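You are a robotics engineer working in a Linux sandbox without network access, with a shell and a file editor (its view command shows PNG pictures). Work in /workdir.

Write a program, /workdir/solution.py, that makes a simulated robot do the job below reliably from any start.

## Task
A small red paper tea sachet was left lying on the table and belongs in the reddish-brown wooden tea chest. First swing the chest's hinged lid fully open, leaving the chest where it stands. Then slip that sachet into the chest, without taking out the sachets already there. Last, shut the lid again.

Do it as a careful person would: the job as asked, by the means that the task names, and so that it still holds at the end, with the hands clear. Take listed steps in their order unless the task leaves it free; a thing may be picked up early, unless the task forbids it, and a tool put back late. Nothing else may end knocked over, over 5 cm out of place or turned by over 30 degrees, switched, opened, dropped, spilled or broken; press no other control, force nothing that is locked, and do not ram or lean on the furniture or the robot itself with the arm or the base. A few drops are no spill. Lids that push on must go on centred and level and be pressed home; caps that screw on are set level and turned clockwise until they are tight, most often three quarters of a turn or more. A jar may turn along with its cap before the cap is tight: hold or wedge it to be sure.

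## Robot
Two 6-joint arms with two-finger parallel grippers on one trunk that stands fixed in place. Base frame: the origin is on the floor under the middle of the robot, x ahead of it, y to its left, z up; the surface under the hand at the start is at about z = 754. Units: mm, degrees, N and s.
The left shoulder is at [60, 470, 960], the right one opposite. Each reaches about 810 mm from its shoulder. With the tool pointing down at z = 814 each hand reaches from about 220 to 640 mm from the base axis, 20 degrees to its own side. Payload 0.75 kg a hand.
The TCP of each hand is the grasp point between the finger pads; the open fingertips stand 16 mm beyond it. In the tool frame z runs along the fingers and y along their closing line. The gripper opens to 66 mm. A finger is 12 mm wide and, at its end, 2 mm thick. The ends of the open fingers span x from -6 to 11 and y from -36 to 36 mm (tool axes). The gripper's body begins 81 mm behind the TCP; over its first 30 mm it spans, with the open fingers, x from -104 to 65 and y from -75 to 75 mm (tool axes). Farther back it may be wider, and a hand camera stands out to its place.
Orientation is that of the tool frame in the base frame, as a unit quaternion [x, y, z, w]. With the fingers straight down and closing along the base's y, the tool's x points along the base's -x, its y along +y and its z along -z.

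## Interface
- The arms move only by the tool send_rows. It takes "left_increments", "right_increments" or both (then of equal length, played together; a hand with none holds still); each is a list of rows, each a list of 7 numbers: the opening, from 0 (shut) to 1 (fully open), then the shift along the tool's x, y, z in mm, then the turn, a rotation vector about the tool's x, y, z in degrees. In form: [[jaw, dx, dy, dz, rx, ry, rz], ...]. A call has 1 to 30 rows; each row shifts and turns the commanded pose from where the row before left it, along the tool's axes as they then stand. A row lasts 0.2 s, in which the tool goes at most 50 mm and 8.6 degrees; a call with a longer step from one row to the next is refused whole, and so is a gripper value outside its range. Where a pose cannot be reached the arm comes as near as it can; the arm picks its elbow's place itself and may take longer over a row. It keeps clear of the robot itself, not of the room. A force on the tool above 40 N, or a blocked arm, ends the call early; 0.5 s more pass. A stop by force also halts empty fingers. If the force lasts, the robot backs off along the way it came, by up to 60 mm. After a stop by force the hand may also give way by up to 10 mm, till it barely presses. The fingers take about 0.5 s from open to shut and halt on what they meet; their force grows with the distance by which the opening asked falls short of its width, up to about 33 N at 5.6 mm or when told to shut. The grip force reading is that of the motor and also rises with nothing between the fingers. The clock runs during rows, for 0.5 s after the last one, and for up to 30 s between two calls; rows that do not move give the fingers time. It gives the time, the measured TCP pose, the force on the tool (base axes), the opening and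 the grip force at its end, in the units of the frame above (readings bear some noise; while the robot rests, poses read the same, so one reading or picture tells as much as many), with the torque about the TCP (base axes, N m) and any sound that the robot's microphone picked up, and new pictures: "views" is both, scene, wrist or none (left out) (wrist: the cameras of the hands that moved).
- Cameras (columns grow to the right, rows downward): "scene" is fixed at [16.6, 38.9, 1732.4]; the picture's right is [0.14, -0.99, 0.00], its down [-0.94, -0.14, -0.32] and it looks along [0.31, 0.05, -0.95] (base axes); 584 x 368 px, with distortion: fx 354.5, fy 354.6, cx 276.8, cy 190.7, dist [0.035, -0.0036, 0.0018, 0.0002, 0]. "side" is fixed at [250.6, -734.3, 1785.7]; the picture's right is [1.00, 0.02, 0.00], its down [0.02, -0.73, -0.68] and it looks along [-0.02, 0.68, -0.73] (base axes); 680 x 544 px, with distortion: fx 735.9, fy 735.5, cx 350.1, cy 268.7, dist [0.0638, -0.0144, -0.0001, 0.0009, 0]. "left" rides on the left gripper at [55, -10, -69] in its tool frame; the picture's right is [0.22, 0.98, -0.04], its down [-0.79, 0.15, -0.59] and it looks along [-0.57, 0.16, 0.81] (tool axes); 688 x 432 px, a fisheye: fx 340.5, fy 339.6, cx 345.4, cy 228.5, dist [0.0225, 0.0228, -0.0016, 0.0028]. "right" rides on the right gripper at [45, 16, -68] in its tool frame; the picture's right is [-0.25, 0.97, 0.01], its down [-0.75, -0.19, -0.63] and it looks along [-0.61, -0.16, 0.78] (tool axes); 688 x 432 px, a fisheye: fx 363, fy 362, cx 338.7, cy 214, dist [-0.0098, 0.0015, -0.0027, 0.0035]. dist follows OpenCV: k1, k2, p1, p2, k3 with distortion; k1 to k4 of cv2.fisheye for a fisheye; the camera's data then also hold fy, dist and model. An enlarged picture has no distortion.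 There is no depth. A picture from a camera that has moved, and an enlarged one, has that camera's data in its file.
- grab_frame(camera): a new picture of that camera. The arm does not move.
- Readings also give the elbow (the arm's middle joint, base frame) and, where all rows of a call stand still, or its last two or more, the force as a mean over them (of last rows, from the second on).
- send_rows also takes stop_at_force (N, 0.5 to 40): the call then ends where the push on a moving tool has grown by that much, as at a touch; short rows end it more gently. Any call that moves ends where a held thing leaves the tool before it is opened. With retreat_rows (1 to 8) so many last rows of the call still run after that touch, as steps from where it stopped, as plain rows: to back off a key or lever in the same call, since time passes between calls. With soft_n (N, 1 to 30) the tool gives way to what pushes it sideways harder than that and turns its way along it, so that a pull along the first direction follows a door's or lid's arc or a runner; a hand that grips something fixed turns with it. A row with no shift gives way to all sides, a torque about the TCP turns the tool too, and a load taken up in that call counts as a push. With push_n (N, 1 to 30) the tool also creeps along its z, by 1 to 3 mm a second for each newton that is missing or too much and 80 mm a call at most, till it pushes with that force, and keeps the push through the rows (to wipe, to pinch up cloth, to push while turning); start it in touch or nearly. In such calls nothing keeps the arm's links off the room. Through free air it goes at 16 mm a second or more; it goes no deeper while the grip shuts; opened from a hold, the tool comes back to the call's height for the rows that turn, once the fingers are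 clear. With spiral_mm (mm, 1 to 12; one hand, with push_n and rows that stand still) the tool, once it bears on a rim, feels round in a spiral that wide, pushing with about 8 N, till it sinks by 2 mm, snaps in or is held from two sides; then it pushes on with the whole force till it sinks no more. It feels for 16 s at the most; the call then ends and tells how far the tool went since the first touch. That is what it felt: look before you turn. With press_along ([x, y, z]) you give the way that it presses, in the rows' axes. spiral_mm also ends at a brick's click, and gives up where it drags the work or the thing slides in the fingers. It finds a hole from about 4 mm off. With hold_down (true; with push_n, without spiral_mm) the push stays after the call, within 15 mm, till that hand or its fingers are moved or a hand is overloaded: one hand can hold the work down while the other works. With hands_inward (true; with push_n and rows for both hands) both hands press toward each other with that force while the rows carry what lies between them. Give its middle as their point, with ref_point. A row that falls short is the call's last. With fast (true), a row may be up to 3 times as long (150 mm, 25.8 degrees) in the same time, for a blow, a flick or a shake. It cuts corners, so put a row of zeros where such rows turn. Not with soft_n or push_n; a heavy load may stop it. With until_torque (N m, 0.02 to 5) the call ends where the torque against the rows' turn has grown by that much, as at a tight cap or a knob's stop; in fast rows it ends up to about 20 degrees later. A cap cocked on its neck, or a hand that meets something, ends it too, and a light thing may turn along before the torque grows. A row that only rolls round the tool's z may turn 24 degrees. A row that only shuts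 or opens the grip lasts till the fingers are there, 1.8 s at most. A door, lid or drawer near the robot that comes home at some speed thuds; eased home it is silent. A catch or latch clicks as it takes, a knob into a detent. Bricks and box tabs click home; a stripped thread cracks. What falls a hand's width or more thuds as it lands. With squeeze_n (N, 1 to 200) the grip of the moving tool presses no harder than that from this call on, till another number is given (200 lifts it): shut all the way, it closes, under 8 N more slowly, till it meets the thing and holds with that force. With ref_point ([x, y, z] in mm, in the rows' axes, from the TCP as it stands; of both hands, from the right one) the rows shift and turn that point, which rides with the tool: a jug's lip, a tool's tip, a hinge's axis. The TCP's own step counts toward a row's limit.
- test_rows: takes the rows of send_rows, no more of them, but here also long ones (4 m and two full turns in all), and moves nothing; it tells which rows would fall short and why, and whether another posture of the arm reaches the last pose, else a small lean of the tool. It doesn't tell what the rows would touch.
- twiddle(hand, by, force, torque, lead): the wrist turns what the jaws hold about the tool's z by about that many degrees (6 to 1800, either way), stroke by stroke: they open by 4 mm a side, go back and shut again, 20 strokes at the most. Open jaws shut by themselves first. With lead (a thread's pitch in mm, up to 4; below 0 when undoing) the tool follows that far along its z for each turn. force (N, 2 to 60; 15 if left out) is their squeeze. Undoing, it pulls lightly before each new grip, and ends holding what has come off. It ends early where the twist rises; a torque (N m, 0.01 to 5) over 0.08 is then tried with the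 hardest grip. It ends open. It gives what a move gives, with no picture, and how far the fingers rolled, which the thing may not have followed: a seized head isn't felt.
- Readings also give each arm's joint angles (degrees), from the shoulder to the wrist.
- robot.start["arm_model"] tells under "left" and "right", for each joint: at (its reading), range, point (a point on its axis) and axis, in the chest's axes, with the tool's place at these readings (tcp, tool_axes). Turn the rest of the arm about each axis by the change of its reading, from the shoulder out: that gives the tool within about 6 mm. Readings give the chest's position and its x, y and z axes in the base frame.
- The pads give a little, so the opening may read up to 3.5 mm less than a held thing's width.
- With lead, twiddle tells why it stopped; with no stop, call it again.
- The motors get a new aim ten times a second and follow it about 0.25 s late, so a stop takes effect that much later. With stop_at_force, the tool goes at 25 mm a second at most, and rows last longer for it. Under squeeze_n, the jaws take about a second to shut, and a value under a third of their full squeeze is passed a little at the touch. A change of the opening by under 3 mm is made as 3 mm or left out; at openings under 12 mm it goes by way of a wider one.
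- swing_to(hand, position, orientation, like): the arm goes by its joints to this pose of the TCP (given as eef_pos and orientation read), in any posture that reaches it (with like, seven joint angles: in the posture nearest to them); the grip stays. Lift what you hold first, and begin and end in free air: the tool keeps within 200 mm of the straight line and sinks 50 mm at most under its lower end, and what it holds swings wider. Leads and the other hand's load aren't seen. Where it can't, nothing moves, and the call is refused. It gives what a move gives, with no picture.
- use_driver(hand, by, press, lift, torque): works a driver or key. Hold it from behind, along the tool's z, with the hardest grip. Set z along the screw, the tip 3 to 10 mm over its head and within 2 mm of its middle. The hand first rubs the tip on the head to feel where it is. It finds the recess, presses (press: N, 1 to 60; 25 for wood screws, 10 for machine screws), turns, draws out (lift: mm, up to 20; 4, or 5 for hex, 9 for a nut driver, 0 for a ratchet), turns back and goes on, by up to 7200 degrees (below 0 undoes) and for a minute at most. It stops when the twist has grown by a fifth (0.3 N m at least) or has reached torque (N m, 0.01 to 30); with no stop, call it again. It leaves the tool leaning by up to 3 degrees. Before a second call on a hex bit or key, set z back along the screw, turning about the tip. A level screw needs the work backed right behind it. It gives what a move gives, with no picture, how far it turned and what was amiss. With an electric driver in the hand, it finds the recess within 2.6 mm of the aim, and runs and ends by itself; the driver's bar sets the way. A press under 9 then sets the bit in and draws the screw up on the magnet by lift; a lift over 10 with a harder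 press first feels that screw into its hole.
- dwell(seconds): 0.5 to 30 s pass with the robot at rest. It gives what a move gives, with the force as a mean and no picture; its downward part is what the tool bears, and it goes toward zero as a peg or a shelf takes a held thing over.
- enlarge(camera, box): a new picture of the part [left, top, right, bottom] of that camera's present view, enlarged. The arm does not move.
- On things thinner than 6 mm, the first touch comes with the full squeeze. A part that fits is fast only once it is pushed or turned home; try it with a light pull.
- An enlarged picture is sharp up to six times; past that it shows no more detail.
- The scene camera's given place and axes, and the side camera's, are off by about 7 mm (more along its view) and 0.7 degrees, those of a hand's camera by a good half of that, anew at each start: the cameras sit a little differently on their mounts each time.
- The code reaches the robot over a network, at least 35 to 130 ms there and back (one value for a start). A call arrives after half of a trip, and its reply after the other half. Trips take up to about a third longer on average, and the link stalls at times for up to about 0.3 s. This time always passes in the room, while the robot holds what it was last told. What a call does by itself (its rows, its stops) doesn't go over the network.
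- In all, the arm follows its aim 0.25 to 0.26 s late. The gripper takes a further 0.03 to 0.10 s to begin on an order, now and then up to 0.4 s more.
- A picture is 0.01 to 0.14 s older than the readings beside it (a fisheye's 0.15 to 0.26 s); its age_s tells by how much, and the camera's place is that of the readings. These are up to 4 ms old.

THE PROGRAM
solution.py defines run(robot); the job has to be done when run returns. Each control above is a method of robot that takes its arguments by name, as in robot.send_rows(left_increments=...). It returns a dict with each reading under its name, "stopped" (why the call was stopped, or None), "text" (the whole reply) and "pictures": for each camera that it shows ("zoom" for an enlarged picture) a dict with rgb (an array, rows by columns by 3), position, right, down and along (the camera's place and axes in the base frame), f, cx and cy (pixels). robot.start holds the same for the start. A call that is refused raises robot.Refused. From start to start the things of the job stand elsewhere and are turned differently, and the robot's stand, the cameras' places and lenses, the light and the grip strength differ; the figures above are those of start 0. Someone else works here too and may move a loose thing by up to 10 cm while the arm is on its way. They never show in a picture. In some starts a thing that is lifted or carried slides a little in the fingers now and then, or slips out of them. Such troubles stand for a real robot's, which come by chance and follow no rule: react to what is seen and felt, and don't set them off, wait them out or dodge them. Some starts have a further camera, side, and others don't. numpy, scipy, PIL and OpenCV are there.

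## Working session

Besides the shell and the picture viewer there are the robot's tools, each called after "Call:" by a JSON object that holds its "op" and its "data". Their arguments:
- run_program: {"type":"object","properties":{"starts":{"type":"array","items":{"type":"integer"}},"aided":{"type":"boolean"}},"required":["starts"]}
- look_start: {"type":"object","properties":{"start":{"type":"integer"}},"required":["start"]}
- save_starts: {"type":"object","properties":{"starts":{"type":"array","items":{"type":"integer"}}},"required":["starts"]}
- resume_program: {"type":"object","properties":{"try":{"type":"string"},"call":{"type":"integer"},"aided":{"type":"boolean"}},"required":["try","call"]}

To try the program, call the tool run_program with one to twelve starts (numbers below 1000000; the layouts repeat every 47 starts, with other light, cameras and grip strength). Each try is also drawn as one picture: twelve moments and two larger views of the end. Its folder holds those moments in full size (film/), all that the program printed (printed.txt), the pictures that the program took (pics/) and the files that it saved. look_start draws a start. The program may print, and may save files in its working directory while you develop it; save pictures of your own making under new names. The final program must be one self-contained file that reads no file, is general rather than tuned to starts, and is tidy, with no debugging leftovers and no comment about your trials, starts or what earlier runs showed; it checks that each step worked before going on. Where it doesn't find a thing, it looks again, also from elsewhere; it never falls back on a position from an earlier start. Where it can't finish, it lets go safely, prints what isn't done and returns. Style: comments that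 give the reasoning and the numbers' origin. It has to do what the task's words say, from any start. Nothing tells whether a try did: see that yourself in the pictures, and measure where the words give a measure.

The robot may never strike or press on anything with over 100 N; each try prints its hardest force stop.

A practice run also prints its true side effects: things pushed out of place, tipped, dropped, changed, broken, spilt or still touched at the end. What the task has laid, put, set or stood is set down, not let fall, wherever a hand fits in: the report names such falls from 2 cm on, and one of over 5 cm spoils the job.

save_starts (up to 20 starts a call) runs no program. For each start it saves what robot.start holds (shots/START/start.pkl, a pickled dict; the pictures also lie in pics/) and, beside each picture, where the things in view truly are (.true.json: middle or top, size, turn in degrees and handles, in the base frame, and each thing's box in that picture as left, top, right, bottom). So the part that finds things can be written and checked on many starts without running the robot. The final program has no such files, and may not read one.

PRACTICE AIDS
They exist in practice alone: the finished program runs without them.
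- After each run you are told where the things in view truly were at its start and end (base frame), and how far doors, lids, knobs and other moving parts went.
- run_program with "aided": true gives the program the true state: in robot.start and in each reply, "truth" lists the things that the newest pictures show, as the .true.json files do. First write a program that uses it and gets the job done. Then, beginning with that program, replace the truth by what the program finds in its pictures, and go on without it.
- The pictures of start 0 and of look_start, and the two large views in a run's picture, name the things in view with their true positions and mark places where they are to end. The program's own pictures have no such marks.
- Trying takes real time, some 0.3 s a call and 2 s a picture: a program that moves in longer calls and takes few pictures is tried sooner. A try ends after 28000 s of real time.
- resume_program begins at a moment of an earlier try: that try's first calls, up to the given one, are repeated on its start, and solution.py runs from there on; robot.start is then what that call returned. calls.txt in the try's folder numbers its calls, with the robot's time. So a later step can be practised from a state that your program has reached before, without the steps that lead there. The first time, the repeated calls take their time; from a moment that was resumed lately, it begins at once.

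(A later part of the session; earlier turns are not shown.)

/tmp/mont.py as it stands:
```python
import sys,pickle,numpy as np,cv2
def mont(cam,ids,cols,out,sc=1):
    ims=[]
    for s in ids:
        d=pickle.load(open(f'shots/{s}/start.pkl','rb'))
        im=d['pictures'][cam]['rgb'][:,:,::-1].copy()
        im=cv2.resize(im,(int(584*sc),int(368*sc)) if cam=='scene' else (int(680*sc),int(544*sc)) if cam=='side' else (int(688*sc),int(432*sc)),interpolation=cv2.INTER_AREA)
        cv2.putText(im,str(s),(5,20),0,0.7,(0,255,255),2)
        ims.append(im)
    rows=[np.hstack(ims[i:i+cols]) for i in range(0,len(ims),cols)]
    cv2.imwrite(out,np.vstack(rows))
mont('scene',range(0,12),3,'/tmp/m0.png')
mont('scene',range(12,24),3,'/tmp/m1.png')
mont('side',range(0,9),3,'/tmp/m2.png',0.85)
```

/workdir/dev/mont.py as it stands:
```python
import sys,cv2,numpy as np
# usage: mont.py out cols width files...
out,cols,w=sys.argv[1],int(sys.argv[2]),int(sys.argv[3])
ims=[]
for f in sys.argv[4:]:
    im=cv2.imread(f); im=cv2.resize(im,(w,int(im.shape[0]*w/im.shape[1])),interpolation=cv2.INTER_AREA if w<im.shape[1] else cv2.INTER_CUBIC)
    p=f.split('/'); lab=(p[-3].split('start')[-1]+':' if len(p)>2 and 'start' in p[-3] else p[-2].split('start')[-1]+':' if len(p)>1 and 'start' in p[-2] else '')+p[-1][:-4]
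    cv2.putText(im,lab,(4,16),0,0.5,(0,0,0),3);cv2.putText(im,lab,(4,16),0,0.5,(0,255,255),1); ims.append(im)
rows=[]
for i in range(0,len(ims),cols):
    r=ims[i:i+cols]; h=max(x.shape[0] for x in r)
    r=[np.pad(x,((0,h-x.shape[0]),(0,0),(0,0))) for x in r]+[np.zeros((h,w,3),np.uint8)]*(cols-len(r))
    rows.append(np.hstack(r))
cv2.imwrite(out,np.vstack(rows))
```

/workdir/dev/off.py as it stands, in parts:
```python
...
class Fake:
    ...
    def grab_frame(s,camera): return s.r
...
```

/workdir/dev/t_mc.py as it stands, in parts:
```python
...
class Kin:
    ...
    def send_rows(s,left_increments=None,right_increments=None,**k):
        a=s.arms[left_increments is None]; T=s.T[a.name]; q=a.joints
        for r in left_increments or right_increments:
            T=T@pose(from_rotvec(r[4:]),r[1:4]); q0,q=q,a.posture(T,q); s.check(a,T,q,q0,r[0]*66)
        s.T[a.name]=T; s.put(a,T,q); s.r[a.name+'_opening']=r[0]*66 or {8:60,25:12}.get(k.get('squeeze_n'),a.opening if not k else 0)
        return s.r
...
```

View /workdir/runs/035_start1003/film.png

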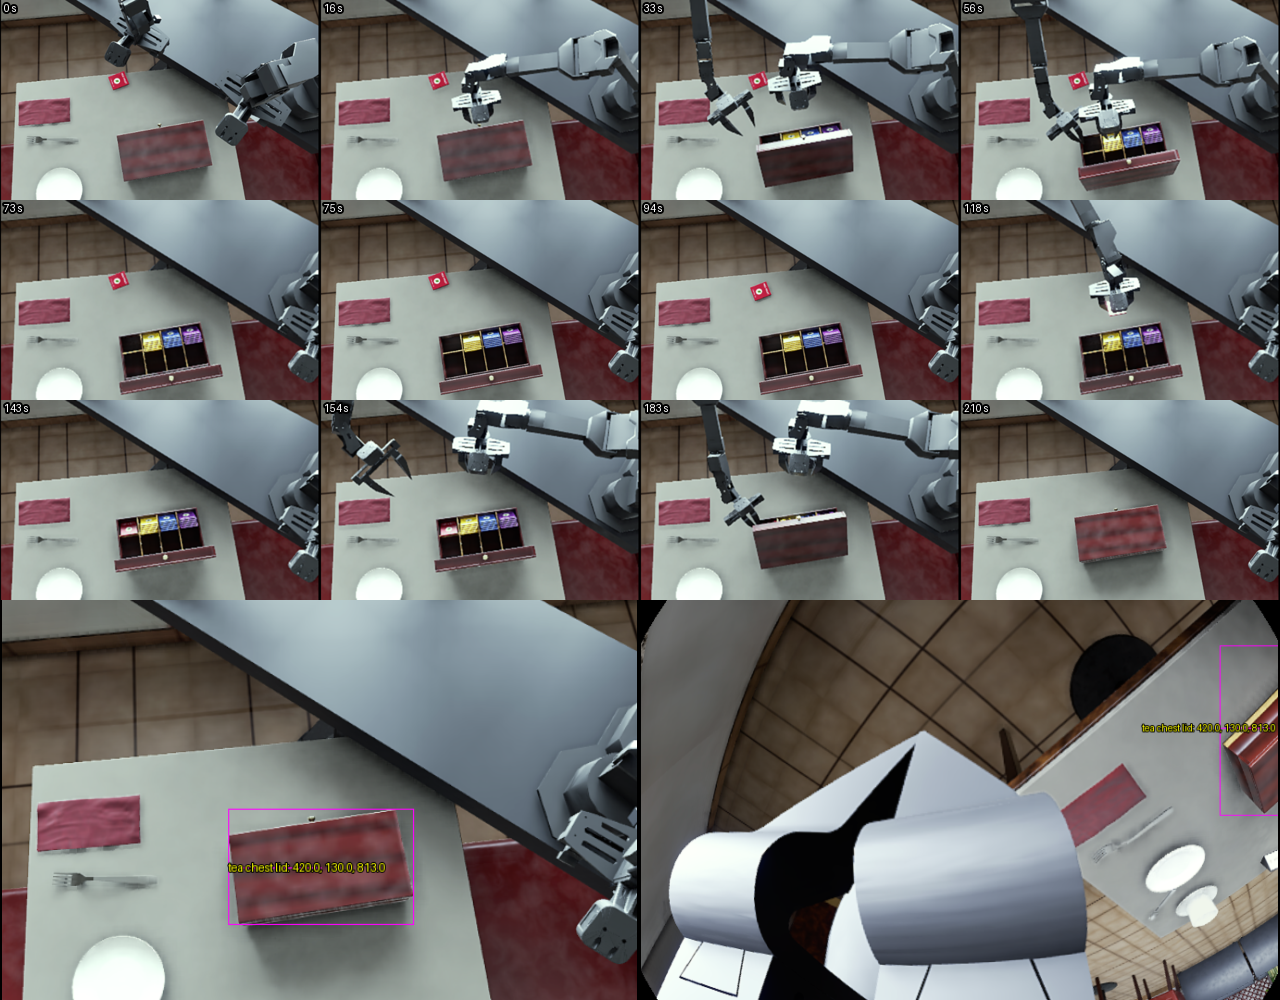

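```bash
cd /workdir; cat runs/035_start1003/calls.txt | tr '\n' ';' | cut -c1-1400; ls runs/035_start1003/pics | grep png | tr '\n' ' '; ls runs/035_start1003/film
```

```text
1 0.8 s send_rows;2 2.2 s swing_to;3 3.0 s send_rows;4 4.9 s swing_to;5 4.9 s grab_frame;6 5.2 s enlarge;7 8.0 s swing_to;8 9.4 s send_rows;9 10.5 s dwell;10 10.6 s grab_frame;11 12.6 s send_rows;12 13.7 s dwell;13 13.7 s grab_frame;14 15.1 s send_rows;15 16.1 s dwell;16 16.2 s grab_frame;17 17.3 s send_rows;18 19.5 s send_rows;19 22.1 s send_rows;20 23.5 s send_rows;21 24.4 s send_rows;22 26.0 s send_rows;23 27.1 s dwell;24 27.2 s grab_frame;25 31.0 s swing_to;26 33.0 s send_rows;27 34.0 s dwell;28 34.1 s grab_frame;29 36.4 s send_rows;30 37.4 s dwell;31 37.5 s grab_frame;32 40.4 s send_rows;33 42.1 s send_rows;34 44.5 s send_rows;35 47.9 s send_rows;36 49.3 s send_rows;37 50.9 s send_rows;38 52.0 s dwell;39 52.0 s grab_frame;40 55.6 s send_rows;41 58.3 s send_rows;42 59.7 s send_rows;43 61.9 s send_rows;44 63.0 s dwell;45 63.0 s grab_frame;46 67.0 s send_rows;47 68.1 s send_rows;48 69.9 s swing_to;49 70.7 s send_rows;50 72.6 s swing_to;51 72.7 s grab_frame;52 72.9 s enlarge;53 73.9 s grab_frame;54 74.1 s enlarge;55 75.1 s grab_frame;56 75.4 s enlarge;57 78.3 s swing_to;58 80.3 s send_rows;59 81.5 s dwell;60 81.8 s grab_frame;61 83.1 s send_rows;62 84.2 s dwell;63 84.2 s grab_frame;64 85.9 s send_rows;65 86.7 s send_rows;66 88.8 s send_rows;67 89.8 s send_rows;68 91.8 s send_rows;69 94.4 s swing_to;70 94.4 s grab_frame;71 94.8 s enlarge;72 96.8 s swing_to;73 98.7 s send_rows;7
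000_left.png 000_right.png 000_scene.png 000_side.png 005_scene.png 006_zoom.png 011_left.png 014_left.png 018_left.png 028_left.png 033_right.png 036_right.png 046_left.png 054_left.png 062_scene.png 063_zoom.png 064_scene.png 065_zoom.png 066_scene.png 067_zoom.png 072_right.png 075_right.png 084_scene.png 085_zoom.png 090_right.png 093_right.png 101_right.png 105_right.png 108_right.png 112_right.png 122_scene.png 123_zoom.png 124_zoom.png 125_scene.png 126_zoom.png 130_left.png 135_right.png 138_right.png 144_left.png 147_left.png 157_left.png 167_left.png 170_scene.png 171_zoom.png 00_0s.png
01_16s.png
02_33s.png
03_56s.png
04_73s.png
05_75s.png
06_94s.png
07_118s.png
08_143s.png
09_154s.png
10_183s.png
11_210s.png
```

```bash
cd /workdir; P=runs/035_start1003/pics; python3 dev/mont.py /tmp/m.png 2 688 $P/101_right.png $P/105_right.png $P/108_right.png $P/112_right.png; cat $P/112_right.json; cat $P/108_right.json; cat dev/build.py; cat src/c_models.py
```

```text
{"position": [438.3, 39.3, 809.7], "right": [-0.5856, 0.8099, 0.0331], "down": [0.1202, 0.0464, 0.9916], "along": [0.8017, 0.5847, -0.1246], "f": 338.4, "cx": 344.3, "cy": 223.0, "fy": 337.5, "dist": [0.002, 0.0111, -0.0013, 0.0022], "model": "fisheye", "age_s": 0.161}{"position": [436.4, 37.0, 860.4], "right": [-0.596, 0.8, 0.0704], "down": [0.0801, -0.0281, 0.9964], "along": [0.7991, 0.5994, -0.0474], "f": 338.4, "cx": 344.3, "cy": 223.0, "fy": 337.5, "dist": [0.002, 0.0111, -0.0013, 0.0022], "model": "fisheye", "age_s": 0.156}import sys,glob,re
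final='final' in sys.argv
out=''
for f in sorted(glob.glob('/workdir/src/*.py')):
    for l in open(f):
        if l.rstrip().endswith('#SRC') or (final and l.rstrip().endswith('#DBG')): continue
        out+=l
if not final:
    out=open('/workdir/dev/dbg.py').read()+out
    for f in sys.argv[1:]: out+='\n'+open(f).read()
open('/workdir/solution.py','w').write(out.rstrip()+'\n'); compile(out,'s','exec'); print(len(out.split('\n')),'lines')
from b_fit import *  #SRC
# -------------------------------------------------------------------- shapes
# Proportions were measured on enlarged pictures. The chest and the sachet vary in size,
# so each carries a scale that is fitted anew.

JAWS = 66.0                         # the full opening
TIP = np.array([3.5, 0.0, 16.4])    # between the fingers' ends, in the tool frame
TABLE_Z = 750.0                     # only a first guess: the hand camera and touch do the rest
PLATFORM = ((-400, -700, 780), (175, 700, 833))     # the robot's own plate, as test_rows guards it


def finger_point(opening, side, x, back, out=0.0):
    """A point `back` mm behind a finger's end and `out` mm off its slanting inner face."""
    return x, side * (opening / 2 + 0.093 * back + out), TIP[2] - back


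def finger_ticks(opening):
    """The fingers' edges that face the hand camera: end, two flanks, window, outer ridge."""
    lines = [((8.4, 0), (-1.5, 0), 1), ((8.4, 0), (17.4, 45), 2), ((-1.5, 0), (-18.5, 50), 2),
             ((2.5, 17.6), (7.5, 42.6), 2), ((2.5, 17.6), (-7.9, 47.6), 2),
             ((8.4, 0, 2), (17.4, 45, 17.5), 2)]
    return np.concatenate([ticks(finger_point(opening, side, *a), finger_point(opening, side, *b), gap)
                           for side in (-1, 1) for a, b, gap in lines])


def finger_outline(opening, side, backs):
    """The four corners of a finger's cross-section at each distance behind its end."""
    knots, backs = (0, 45, 70, 85), np.asarray(backs, float)
    return np.hstack([finger_point(opening, side, np.interp(backs, knots, xs), backs,
                                   np.interp(backs, knots, outs))
                      for xs in ((8.4, 17.4, 32, 32), (-1.5, -17, -25, -28))
                      for outs in ((0, 0, 0, 0), (2, 17.5, 27, 34))]).T


@lru_cache
def hand_outline(opening):
    """Points on the whole hand: fingers, their rail, the body with the camera, and the wrist."""
    fingers = [finger_outline(opening, side, np.linspace(0, 85, 9)) for side in (-1, 1)]
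    rail = product((-28, 32), range(-75, 76, 25), [-81])
    body = product(np.linspace(-104, 65, 9), (-28, 0, 28), (-81, -115))
    camera = product((42, 62), (-25, 25), [-60])
    wrist = product([35], (-25, 25), (-150, -200))
    return np.concatenate(fingers + [[*rail, *body, *camera, *wrist]])


def box_distance(points, low, high):
    """Distance of points from a box, negative inside it."""
    over = np.maximum(np.subtract(low, points), np.subtract(points, high))
    return np.linalg.norm(np.maximum(over, 0), axis=-1) + np.minimum(over.max(-1), 0)


def behind(points, eye, boxes, margin=-1):
    """Which points the boxes hide. By default these shrink, so as not to hide their own edges."""
    sight, hidden = eye - points + 1e-9, np.zeros(points.shape[:-1], bool)
    for low, high in boxes:
        a, b = (np.subtract(low, margin) - points) / sight, (np.add(high, margin) - points) / sight
        hidden |= np.maximum(np.minimum(a, b).max(-1), 0) < np.maximum(a, b).min(-1)
    return hidden


def frame_ticks(x0, x1, y, z):
    corners = [(x0, -y, z), (x0, y, z), (x1, y, z), (x1, -y, z)]
    return [ticks(corners[i - 1], corners[i], 7) for i in range(4)]


def box_ticks(x0, x1, y, z0, z1):
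    # The short uprights alone fix the place along the chest, so their ticks stand closer.
    return (frame_ticks(x0, x1, y, z0) + frame_ticks(x0, x1, y, z1)
            + [ticks((x, side * y, z0), (x, side * y, z1), 3) for x in (x0, x1) for side in (-1, 1)])


def tray_boxes(x0, x1, z0, z1, panel):
    """The four 6 mm walls and the panel of the chest's base or lid."""
    return [((x0, -150, z0), (x0 + 6, 150, z1)), ((x1 - 6, -150, z0), (x1, 150, z1)),
            ((x0, -150, z0), (x1, -144, z1)), ((x0, 144, z0), (x1, 150, z1)),
            ((x0, -150, panel), (x1, 150, panel + 6))]


class Chest:
    """Own frame: origin under the middle, x from the knob to the hinge, z up. At scale 1 the
    base is 155 x 300 x 45 and the lid 36 high. The lid's frame has its origin on the hinge."""

    HINGE = (77.5, 0, 45)
    OPEN = 92.0                             # the hinge's stop
    KNOB = np.array([-167.0, 0, 15.3])      # middle of its head, in the lid's frame
    KNOB_RADII = np.array([3.4, 6.7, 6.7])
    SLOTS = (-109, -36, 36, 109)            # y of the compartments, each 69 wide
    DIVIDER = np.array([-16.5, 0, 43])      # the edge that the sachets lean on
    FLOOR = 6.0
    BASE_TICKS = np.concatenate(
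        box_ticks(-77.2, 77.2, 149.7, 0.5, 44.7) + [ticks((-77.7, -150, 16.3), (-77.7, 150, 16.3), 7)]
        + [ticks((-71, y + side, 43), (71, y + side, 43), 8) for y in (-72, 0, 72) for side in (-2, 2)])
    LID_TICKS = np.concatenate(box_ticks(-154.7, -0.3, 149.7, 0.3, 35.2)
                               + frame_ticks(-149, -6, 144, 29) + frame_ticks(-149.3, -5.7, 144.3, 0.3))

    def __init__(self, T, scale, angle):
        self.T, self.scale, self.angle = T, scale, angle
        self.yaw = heading(T[:3, 0])

    def lid(self, angle=None):
        return pose(rot("y", self.angle if angle is None else angle), self.HINGE)

    def world(self, points):
        return apply(self.T, np.multiply(points, self.scale))

    def own(self, points):
        return apply(inverse(self.T), points) / self.scale

    def knob(self, angle=None):
        return self.world(apply(self.lid(angle), self.KNOB))

    def with_lid_at(self, angle):
        return Chest(self.T, self.scale, angle)

    def distance(self, points):
        """Of points from the base and the lid, the knob left aside."""
        own = self.own(points)
        on_lid = apply(inverse(self.lid()), own)
        return self.scale * np.minimum(box_distance(own, (-77.5, -150, -20), (77.5, 150, 45)),
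                                       box_distance(on_lid, (-155, -150, 0), (0, 150, 36)))

    def hides(self, points, eye, margin):
        """Which points lie in or behind the open chest."""
        boxes = [((-77.5, -150, 0), (77.5, 150, 47)), ((77.5, -150, 0), (119, 150, 200))]
        return behind(self.own(points), self.own(eye), boxes, margin)

    def edges_from(self, eye):
        """A function from the lid's angle to the ticks (own frame) that are seen from the eye."""
        eye, to_lid = self.own(eye), inverse(self.lid())
        sight = unit((apply(to_lid, eye) - self.KNOB) / self.KNOB_RADII)
        across = unit(np.cross(sight, (0, 1, 0)))
        turn = np.linspace(0, 2 * np.pi, 40, endpoint=False)[:, None, None] + [[0], [0.1]]
        knob = self.KNOB + self.KNOB_RADII * (np.cos(turn) * across + np.sin(turn) * np.cross(sight, across))
        solid = tray_boxes(-77.5, 77.5, 0, 45, 0) + [((-55, -141, 6), (-8, 141, 62))]     # with the sachets
        if self.angle < 3:
            solid = [((-77.5, -150, 0), (77.5, 150, 80))]

        def seen(points):
            return ~(behind(points, eye, solid)
                     | behind(apply(to_lid, points), apply(to_lid, eye), tray_boxes(-155, 0, 0, 36, 30)))

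        base = self.BASE_TICKS[seen(self.BASE_TICKS[:, 0])]
        lid = np.concatenate([self.LID_TICKS, knob])
        lid = lid[seen(apply(self.lid(), lid[:, 0]))]
        return lambda angle: np.concatenate([base, apply(self.lid(angle), lid)])


class Sachet:
    """Own frame: origin in the middle, x along its length, y across its width, z up."""

    SIZE = np.array([68.0, 60.0, 5.0])
    ROUNDING = 1.5

    def __init__(self, T, scale):
        self.T, self.scale = T, scale
        self.half = self.SIZE * scale / 2
        self.centre, self.yaw = T[:3, 3], heading(T[:3, 0])

    def corners(self, margin=0.0):
        signs = np.array([(1, 1, 0), (1, -1, 0), (-1, -1, 0), (-1, 1, 0)])
        return apply(self.T, signs * (self.half + margin))

    def outline_from(self, eye):
        """Ticks (own frame, scale 1) round its silhouette, clockwise as the eye sees them."""
        eye = apply(inverse(self.T), eye) / self.scale
        core, sides = self.SIZE / 2 - self.ROUNDING, []
        for out in np.array([(1, 0, 0), (0, 1, 0), (-1, 0, 0), (0, -1, 0)]):
            beyond = (eye - out * core) @ out
            middle = (out - UP * np.sign(beyond)) * core + self.ROUNDING * unit(out * eye[2] - UP * beyond)
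            along = np.cross(out, UP) * (core - 2)
            sides.append(ticks(middle - along, middle + along, 1.5))
        return np.concatenate(sides)


# ------------------------------------------------------------ finding things

def redness(rgb):
    """About 0 on the white table and the grey robot, 0.2 to 0.9 on the wood and the sachet."""
    return (rgb[..., 0] - rgb[..., 1]) / (rgb[..., 0] + rgb[..., 1] + 20)


def level_grid(centre, radius, step):
    x, y = np.meshgrid(*[np.arange(-radius, radius + 1, step)] * 2, indexing="ij")
    return np.dstack([x, y, 0 * x]) + centre


def red_rectangles(view, grid, size, full, count, ignore=None):
    """Places and yaws at which a red rectangle stands out from a paler rim, best first. The
    picture is redrawn from above onto the grid, so that sizes are in mm. Redness counts up to
    `full`. The rim tells it from the chairs, the size from the napkin."""
    step, pixels = grid[1, 0, 0] - grid[0, 0, 0], view.project(grid)
    rgb, shown = sample(view.rgb, pixels), view.shows(pixels)
    if not shown.any():
        return []
    white = np.median(rgb[shown & (rgb.min(2) >= np.percentile(rgb.min(2)[shown], 70))], 0) + 1
    rgb = rgb * white.mean() / white        # the table tells the colour cast
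    red, tan = (np.clip(redness(rgb[..., ::channel]) / full, 0, 1) for channel in (1, 2))
    red[~shown], tan[~shown] = 0.2, 0.6
    if ignore is not None:
        red[ignore] = tan[ignore] = 0.1
    rim = min(size) / 5
    patch = level_grid(np.zeros(3), step * np.ceil((np.hypot(*size) / 2 + 1.5 * rim) / step), step)

    def mean(image, where):
        return cv2.filter2D(image, -1, where / where.sum(), borderType=cv2.BORDER_REPLICATE)

    yaws, scores = np.arange(-90, 90, 7.5), []
    for yaw in yaws:
        outside = (np.abs(patch @ rot("z", yaw))[..., :2] - np.divide(size, 2)).max(2)
        scores.append(mean(red, outside < 0) - mean(tan, (outside > 0) & (outside < rim)))
    best, best_yaw, found = np.max(scores, 0), yaws[np.argmax(scores, 0)], []
    while len(found) < count and best.max() > 0.08:
        at = np.unravel_index(best.argmax(), best.shape)
        found.append(pose(rot("z", best_yaw[at]), grid[at]))
        best[np.linalg.norm(grid - grid[at], axis=2) < min(size) * 0.8] = 0
    return found


def sharp_edges(view, grid):
    """Where the picture, redrawn onto the grid, has the edge of a thing or of the table. Such
    a step is over twice as steep at a blur of one cell as at three; a shadow's rim is not."""
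    image = 100 * np.log(sample(cv2.GaussianBlur(view.rgb, (0, 0), 0.6), view.project(grid)) + 30)
    fine, coarse = (np.hypot(*np.gradient(cv2.GaussianBlur(image, (0, 0), blur), axis=(0, 1))).max(2)
                    for blur in (1, 3))
    return fine > 1.6 * coarse + 1.5


def fit_chest(view, guess):
    """The chest as seen from afar, and the share of its edges that are borne out. Which edges
    show depends on the lid, so the fit starts from several angles. A tilt takes up the error
    in the camera's axes: 0.7 degrees for a fixed one, 2 to 6 for a hand's."""
    edges, to_camera, eye = Edges(view), inverse(view.pose), view.pose[:3, 3]
    tilt, size, found = 3 if view.fisheye else 0.5, 0.04, []
    sigma = np.array([12, 12, 0.01, tilt, tilt, 5, size, 3])
    for angle in (0, 7, *range(14, 93, 13)):
        chest, x = Chest(guess.T, guess.scale, angle), None
        mean = np.array([0, 0, 0, 0, 0, 0, guess.scale, angle])
        for _ in range(2):
            shape = chest.edges_from(eye)

            def model(x):
                return apply(to_camera @ nudged(guess.T, x), shape(x[7]) * x[6])

            x = edges.fit(model, mean, sigma, 4)[0] if x is None else edges.refine(model, x, mean, sigma)
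            chest = Chest(pose(rot("z", guess.yaw + x[5]), guess.T[:3, 3] + x[:3]), x[6], max(x[7], 0))
        possible = x[7] > -2 and abs(x[6] - guess.scale) < 3.5 * size
        found.append((possible, edges.evidence(model, x), chest, edges.share(model, x) * possible))
    return max(found, key=lambda f: f[:2])[2:]


def red_edges(view, sachet):
    """Edges into red, scaled by how red the sachet is in this light."""
    inside = view.project(apply(sachet.T, level_grid(np.zeros(3), 24, 4)))
    red = view.rgb[..., 0] - view.rgb[..., 1]
    return Edges(view, red * 100 / max(np.percentile(sample(red, inside), 75), 25), faint=5.0)


def fit_sachet(view, guess):
    """A sachet that lies level, and the share of its outline that is borne out. It is nearly
    square, so both ways round are tried."""
    edges, to_camera, found = red_edges(view, guess), inverse(view.pose), []
    for quarter in (0, 90):
        start = guess.T @ pose(rot("z", quarter))
        shape = Sachet(start, guess.scale).outline_from(view.pose[:3, 3])
        x, share = edges.fit(lambda x: apply(to_camera @ nudged(start, x), shape * x[6]),
                             [0, 0, 0, 0, 0, 0, guess.scale], [4, 4, 0.01, 0.01, 0.01, 6, 0.03], 3)
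        found.append((Sachet(nudged(start, x), x[6]), share))
    return max(found, key=lambda f: f[1])
```

View /tmp/m.png

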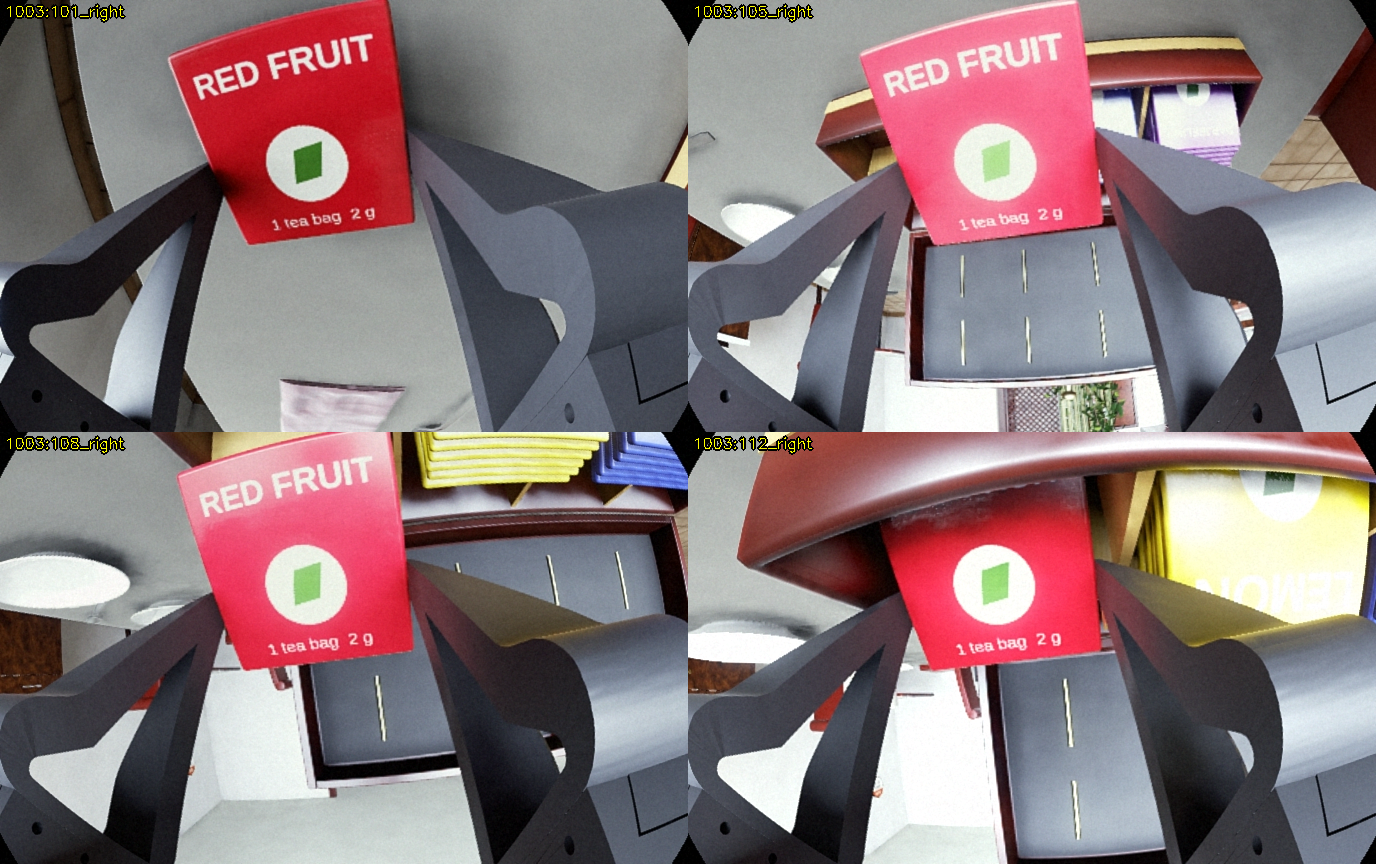

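```bash
cd /workdir; cp solution.py /tmp/final_035.py; cat dev/dbg.py | head -80; cat > solution.py <<'EOF'
import numpy as np
from scipy.spatial.transform import Rotation
def show(r, tag):
    print(tag, r['clock'], r['right_eef_pos'], 'F', r['right_wrist_force'], 'T', r['right_torque'], 'op', r['right_opening'], r['right_grasp_force'], r['right_joint angles'], r['stopped'])
    for t in r.get('truth', []) or []:
        print('    ', str(t)[:260])
def run(robot):
    r = robot.dwell(seconds=0.5); show(r, 'start')
    for c in ('side','scene'):
        if c in ('scene',): 
            g=robot.grab_frame(camera=c); print(g.get('truth'))
    r = robot.send_rows(right_increments=[[1,0,0,0,0,0,0]]*3, views='both'); show(r, 'open')
    R = Rotation.from_quat(r['right_orientation']).as_matrix()
    print(R.round(2))
    d = np.array([0,0,-25.])+R.T@np.array([0,0,12.])
    for k in range(5):
        r = robot.send_rows(right_increments=[[1,*(d/5).tolist(),0,0,0]], views='wrist'); show(r, 'back%d'%k)
EOF
```

```text
import numpy as np, cv2, sys, json
np.set_printoptions(precision=1,suppress=True,linewidth=220)
_f=[None]; SHOWN=[]; OFFLINE=[False]
def log(*a):
    a=[round(float(x),2) if isinstance(x,(float,np.floating)) else x for x in a]
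    if OFFLINE[0]: return print(*a)
    if _f[0] is None: _f[0]=open('log.txt','w')
    print(*a,file=_f[0],flush=True)
def show(tag,edges,pts):
    view=edges.view; im=view.rgb.astype(np.uint8).copy(); borne,seen=edges.support(lambda x:pts,0)
    for p,b,s in zip(view.lens(pts[:,0]),borne,seen):
        if s: cv2.circle(im,(int(p[0]*16),int(p[1]*16)),16,(0,255,0) if b>.4 else (0,128,255),-1,cv2.LINE_AA,4)
    SHOWN.append(im if OFFLINE[0] else 0)
    if not OFFLINE[0]: cv2.imwrite('fit%02d_%s.jpg'%(len(SHOWN),tag),im[:,:,::-1]); log('   [fit%02d]'%len(SHOWN))
_t0={}
def tell(job):
    if 'truth' not in job.robot.start: return
    th=job.robot.grab_frame(camera='scene')['truth']
    th=th['things'] if isinstance(th,dict) else th
    o=[]
    for t in th:
        if t['name']=='tea chest lid':
            v=np.r_[t['pivot'],np.degrees(np.arctan2(t['axis'][1],t['axis'][0]))]; o+=['chest moved',v-_t0.setdefault('c',v),'lid',t['now']]
        if t['name']=='tea chest' and t.get('tilt'): o+=['tilt',t['tilt']]
    sa=[t for t in th if t['name']=='tea sachet' and not 50<t['tilt']<66]
    for t in sa[:1]: o+=['sachet',t['centre'],t['yaw'],t['tilt'],t['size'][0]]
    log('   TRUTH',*o)
_k=[0]
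def keep(arm,view,chest,angles,shift,turn):
    if OFFLINE[0]: return
    import pickle
    th=arm.robot.grab_frame(camera='scene').get('truth') if 'truth' in arm.robot.start and not _t0.get('skip') else None
    _k[0]+=1; v=dict(view.__dict__); v['rgb']=v['rgb'].astype(np.uint8)
    pickle.dump(dict(view=v,chest=(chest.T,chest.scale,chest.angle),angles=list(angles),shift=shift,turn=turn,tool=arm.tool(),camera=arm.camera,opening=arm.opening,name=arm.name,
        held=arm.held and (arm.held.T,arm.held.scale),truth=th,where=sys._getframe(3).f_code.co_name),open('sight%02d.pkl'%_k[0],'wb'))
def show_table(view,grid,g):
    im=cv2.remap(view.rgb,view.project(grid).astype(np.float32),None,cv2.INTER_LINEAR); im=np.clip(im*200/np.percentile(im,80),0,255); im[g]=im[g]*.5+np.array([0,127,0]); im=im[::-1,::-1].astype(np.uint8)
    SHOWN.append(im if OFFLINE[0] else 0)
    if not OFFLINE[0]: cv2.imwrite('fit%02d_table.jpg'%len(SHOWN),im[:,:,::-1])
```

Call:
{"op": "resume_program", "data": {"try": "035_start1003", "call": 94, "aided": true}}

```text
start 1003: the program ran to its end; ended at 139 s after 8 calls; force stops 0; side effects: tea chest is still touched; picture: runs/036_start1003/film.png
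truly, at the start (base frame, mm): tea chest lid middle [461.0, 176.0, 824.0], turned to 8.4 degrees (shut 0.0, open 92.0); tea sachet middle [331.0, -122.0, 746.0], turned 57.0 degrees; tea sachet middle [398.0, 163.0, 779.0], turned -45.0 degrees; tea sachet middle [348.0, 213.0, 779.0], turned -45.0 degrees; tea chest middle [458.0, 173.0, 765.0], turned -45.0 degrees
truly, at the end (base frame, mm): tea chest lid middle [524.0, 230.0, 863.0], turned to 92.0 degrees (shut 0.0, open 92.0); tea sachet middle [495.0, 55.0, 771.0], turned 134.0 degrees; tea chest top [448.0, 157.0, 749.0], turned -46.0 degrees; tea sachet middle [457.0, 117.0, 779.0], turned -46.0 degrees; tea sachet middle [449.0, 109.0, 779.0], turned -46.0 degrees; tea sachet middle [452.0, 113.0, 779.0], turned -46.0 degrees; tea sachet middle [444.0, 105.0, 779.0], turned -46.0 degrees; tea sachet middle [438.0, 103.0, 779.0], turned -46.0 degrees; tea sachet middle [433.0, 100.0, 779.0], turned -46.0 degrees; tea chest middle [448.0, 157.0, 765.0], turned -46.0 degrees; tea sachet middle [404.0, 164.0, 779.0], turned -46.0 degrees; tea sachet middle [392.0, 152.0, 779.0], turned -46.0 degrees; tea sachet middle [399.0, 161.0, 779.0], turned -46.0 degrees; tea sachet middle [408.0, 169.0, 779.0], turned -46.0 degrees; tea sachet middle [395.0, 157.0, 779.0], turned -46.0 degrees; tea sachet middle [388.0, 148.0, 779.0], turned -46.0 degrees
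truly, parts that move: tea chest lid turns from 0 (shut) to 92 (open) degrees: 8.4 at the start, 8.3 to 92 on the way, 92 at the end
58, 'foot_top_z': [749.0, 808.0]}
back4 139.3 [499.4, 64.5, 793.4] F [18.0, 23.5, -11.8] T [0.37, -0.25, -0.01] op 60.2 0.1 [53.4, 58.8, 0.0, 55.4, -22.6, 26.2, 25.7] None
     {'name': 'tea chest lid', 'centre': [524.0, 230.0, 863.0], 'handles': [[518.0, 224.0, 950.0]], 'moves': 'turns', 'axis': [-0.69, 0.72, 0.0], 'pivot': [503.0, 210.0, 787.0], 'now': 92.0, 'shut_open': [0.0, 92.0]}
     {'name': 'tea sachet', 'centre': [495.0, 55.0, 771.0], 'size': [59.0, 67.0, 5.0], 'yaw': 134.0, 'tilt': 37, 'foot_top_z': [749.0, 793.0]}
     {'name': 'tea chest', 'top': [448.0, 157.0, 749.0], 'size': [275.0, 133.0], 'yaw': -46.0}
     {'name': 'tea sachet', 'centre': [457.0, 117.0, 779.0], 'size': [59.0, 67.0, 5.0], 'yaw': -46.0, 'tilt': 58, 'foot_top_z': [749.0, 808.0]}
     {'name': 'tea sachet', 'centre': [449.0, 109.0, 779.0], 'size': [59.0, 67.0, 5.0], 'yaw': -46.0, 'tilt': 58, 'foot_top_z': [749.0, 808.0]}
     {'name': 'tea sachet', 'centre': [452.0, 114.0, 779.0], 'size': [59.0, 67.0, 5.0], 'yaw': -46.0, 'tilt': 58, 'foot_top_z': [749.0, 808.0]}
     {'name': 'tea sachet', 'centre': [444.0, 105.0, 779.0], 'size': [59.0, 67.0, 5.0], 'yaw': -46.0, 'tilt': 58, 'foot_top_z': [749.0, 808.0]}
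     {'name': 'tea sachet', 'centre': [438.0, 103.0, 779.0], 'size': [59.0, 67.0, 5.0], 'yaw': -46.0, 'tilt': 58, 'foot_top_z': [749.0, 808.0]}
     {'name': 'tea sachet', 'centre': [433.0, 100.0, 779.0], 'size': [59.0, 67.0, 5.0], 'yaw': -46.0, 'tilt': 58, 'foot_top_z': [749.0, 808.0]}
     {'name': 'tea chest', 'centre': [448.0, 157.0, 765.0], 'size': [294.0, 152.0, 44.0], 'yaw': -46.0, 'tilt': 0, 'foot_top_z': [743.0, 787.0]}
     {'name': 'tea sachet', 'centre': [405.0, 164.0, 779.0], 'size': [59.0, 67.0, 5.0], 'yaw': -46.0, 'tilt': 58, 'foot_top_z': [749.0, 808.0]}
     {'name': 'tea sachet', 'centre': [392.0, 152.0, 779.0], 'size': [59.0, 67.0, 5.0], 'yaw': -46.0, 'tilt': 58, 'foot_top_z': [749.0, 808.0]}
     {'name': 'tea sachet', 'centre': [399.0, 161.0, 779.0], 'size': [59.0, 67.0, 5.0], 'yaw': -46.0, 'tilt': 58, 'foot_top_z': [749.0, 808.0]}
     {'name': 'tea sachet', 'centre': [408.0, 169.0, 779.0], 'size': [59.0, 67.0, 5.0], 'yaw': -46.0, 'tilt': 58, 'foot_top_z': [749.0, 808.0]}
     {'name': 'tea sachet', 'centre': [395.0, 157.0, 779.0], 'size': [59.0, 67.0, 5.0], 'yaw': -46.0, 'tilt': 58, 'foot_top_z': [749.0, 808.0]}
     {'name': 'tea sachet', 'centre': [388.0, 148.0, 779.0], 'size': [59.0, 67.0, 5.0], 'yaw': -46.0, 'tilt': 58, 'foot_top_z': [749.0, 808.0]}
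```

```bash
cd /workdir; grep -v "'tilt': 58\|'top'" runs/036_start1003/printed.txt | cut -c1-230; ls runs/036_start1003/pics | grep png | tr '\n' ' '
```

```text
start 129.2 [512.0, 81.0, 792.7] F [-6.7, -8.1, 5.5] T [-0.48, 0.18, -0.15] op 56.3 6.1 [53.3, 63.7, 0.0, 46.4, -20.7, 28.3, 22.8] None
     {'name': 'tea chest lid', 'centre': [534.0, 247.0, 863.0], 'handles': [[528.0, 241.0, 950.0]], 'moves': 'turns', 'axis': [-0.7, 0.71, 0.0], 'pivot': [514.0, 227.0, 787.0], 'now': 92.0, 'shut_open': [0.0, 92.0]}
     {'name': 'tea sachet', 'centre': [515.0, 79.0, 778.0], 'size': [59.0, 67.0, 5.0], 'yaw': 133.0, 'tilt': 49, 'foot_top_z': [751.0, 805.0]}
     {'name': 'tea chest', 'centre': [459.0, 173.0, 765.0], 'size': [294.0, 152.0, 44.0], 'yaw': -46.0, 'tilt': 0, 'foot_top_z': [743.0, 787.0]}
open 135.2 [512.3, 81.3, 793.0] F [-4.1, -6.4, 5.4] T [-0.4, 0.29, -0.15] op 59.5 0.1 [53.3, 63.7, 0.0, 46.4, -20.9, 28.1, 22.9] None
     {'name': 'tea chest lid', 'centre': [534.0, 247.0, 863.0], 'handles': [[529.0, 241.0, 950.0]], 'moves': 'turns', 'axis': [-0.7, 0.71, 0.0], 'pivot': [514.0, 227.0, 787.0], 'now': 92.0, 'shut_open': [0.0, 92.0]}
     {'name': 'tea sachet', 'centre': [508.0, 72.0, 771.0], 'size': [59.0, 67.0, 5.0], 'yaw': 134.0, 'tilt': 37, 'foot_top_z': [749.0, 793.0]}
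     {'name': 'tea chest', 'centre': [460.0, 174.0, 765.0], 'size': [294.0, 152.0, 44.0], 'yaw': -46.0, 'tilt': 0, 'foot_top_z': [743.0, 787.0]}
[[-0.49 -0.69  0.54]
 [-0.53  0.72  0.44]
 [-0.7  -0.07 -0.72]]
back0 136.0 [511.2, 79.9, 793.0] F [18.5, 27.3, -2.1] T [-0.27, 0.12, -0.26] op 59.5 0.1 [53.3, 63.1, 0.0, 47.9, -21.8, 27.0, 23.9] None
     {'name': 'tea chest lid', 'centre': [534.0, 246.0, 863.0], 'handles': [[528.0, 240.0, 950.0]], 'moves': 'turns', 'axis': [-0.7, 0.71, 0.0], 'pivot': [513.0, 226.0, 787.0], 'now': 92.0, 'shut_open': [0.0, 92.0]}
     {'name': 'tea sachet', 'centre': [507.0, 71.0, 771.0], 'size': [59.0, 67.0, 5.0], 'yaw': 134.0, 'tilt': 37, 'foot_top_z': [749.0, 793.0]}
     {'name': 'tea chest', 'centre': [459.0, 172.0, 765.0], 'size': [294.0, 152.0, 44.0], 'yaw': -46.0, 'tilt': 0, 'foot_top_z': [743.0, 787.0]}
back1 136.8 [508.3, 75.7, 793.3] F [18.8, 26.0, -4.6] T [-0.27, 0.17, -0.37] op 59.5 0.0 [53.3, 61.8, 0.0, 50.1, -22.2, 26.6, 24.6] None
     {'name': 'tea chest lid', 'centre': [531.0, 241.0, 863.0], 'handles': [[525.0, 236.0, 950.0]], 'moves': 'turns', 'axis': [-0.7, 0.72, 0.0], 'pivot': [511.0, 221.0, 787.0], 'now': 92.0, 'shut_open': [0.0, 92.0]}
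     {'name': 'tea sachet', 'centre': [504.0, 67.0, 771.0], 'size': [59.0, 67.0, 5.0], 'yaw': 134.0, 'tilt': 37, 'foot_top_z': [749.0, 793.0]}
     {'name': 'tea chest', 'centre': [456.0, 168.0, 765.0], 'size': [294.0, 152.0, 44.0], 'yaw': -46.0, 'tilt': 0, 'foot_top_z': [743.0, 787.0]}
back2 137.6 [504.9, 71.4, 793.3] F [18.6, 25.3, -6.4] T [-0.21, 0.14, -0.35] op 59.8 0.0 [53.4, 60.6, 0.0, 52.2, -22.4, 26.4, 25.1] None
     {'name': 'tea chest lid', 'centre': [528.0, 237.0, 863.0], 'handles': [[523.0, 231.0, 950.0]], 'moves': 'turns', 'axis': [-0.69, 0.72, 0.0], 'pivot': [508.0, 217.0, 787.0], 'now': 92.0, 'shut_open': [0.0, 92.0]}
     {'name': 'tea sachet', 'centre': [501.0, 62.0, 771.0], 'size': [59.0, 67.0, 5.0], 'yaw': 134.0, 'tilt': 37, 'foot_top_z': [749.0, 793.0]}
     {'name': 'tea chest', 'centre': [453.0, 164.0, 765.0], 'size': [294.0, 152.0, 44.0], 'yaw': -46.0, 'tilt': 0, 'foot_top_z': [743.0, 787.0]}
back3 138.5 [501.7, 67.5, 793.4] F [17.7, 24.1, -8.4] T [-0.17, 0.08, -0.18] op 59.8 0.0 [53.4, 59.6, 0.0, 54.1, -22.6, 26.3, 25.6] None
     {'name': 'tea chest lid', 'centre': [526.0, 233.0, 863.0], 'handles': [[520.0, 227.0, 950.0]], 'moves': 'turns', 'axis': [-0.69, 0.72, 0.0], 'pivot': [505.0, 213.0, 787.0], 'now': 92.0, 'shut_open': [0.0, 92.0]}
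     {'name': 'tea sachet', 'centre': [497.0, 58.0, 771.0], 'size': [59.0, 67.0, 5.0], 'yaw': 134.0, 'tilt': 37, 'foot_top_z': [749.0, 793.0]}
     {'name': 'tea chest', 'centre': [450.0, 160.0, 765.0], 'size': [294.0, 152.0, 44.0], 'yaw': -46.0, 'tilt': 0, 'foot_top_z': [743.0, 787.0]}
back4 139.3 [499.4, 64.5, 793.4] F [18.0, 23.5, -11.8] T [0.37, -0.25, -0.01] op 60.2 0.1 [53.4, 58.8, 0.0, 55.4, -22.6, 26.2, 25.7] None
     {'name': 'tea chest lid', 'centre': [524.0, 230.0, 863.0], 'handles': [[518.0, 224.0, 950.0]], 'moves': 'turns', 'axis': [-0.69, 0.72, 0.0], 'pivot': [503.0, 210.0, 787.0], 'now': 92.0, 'shut_open': [0.0, 92.0]}
     {'name': 'tea sachet', 'centre': [495.0, 55.0, 771.0], 'size': [59.0, 67.0, 5.0], 'yaw': 134.0, 'tilt': 37, 'foot_top_z': [749.0, 793.0]}
     {'name': 'tea chest', 'centre': [448.0, 157.0, 765.0], 'size': [294.0, 152.0, 44.0], 'yaw': -46.0, 'tilt': 0, 'foot_top_z': [743.0, 787.0]}
115_right.png 117_scene.png 118_right.png 118_scene.png 119_right.png 120_right.png 121_right.png 122_right.png 123_right.png 
```

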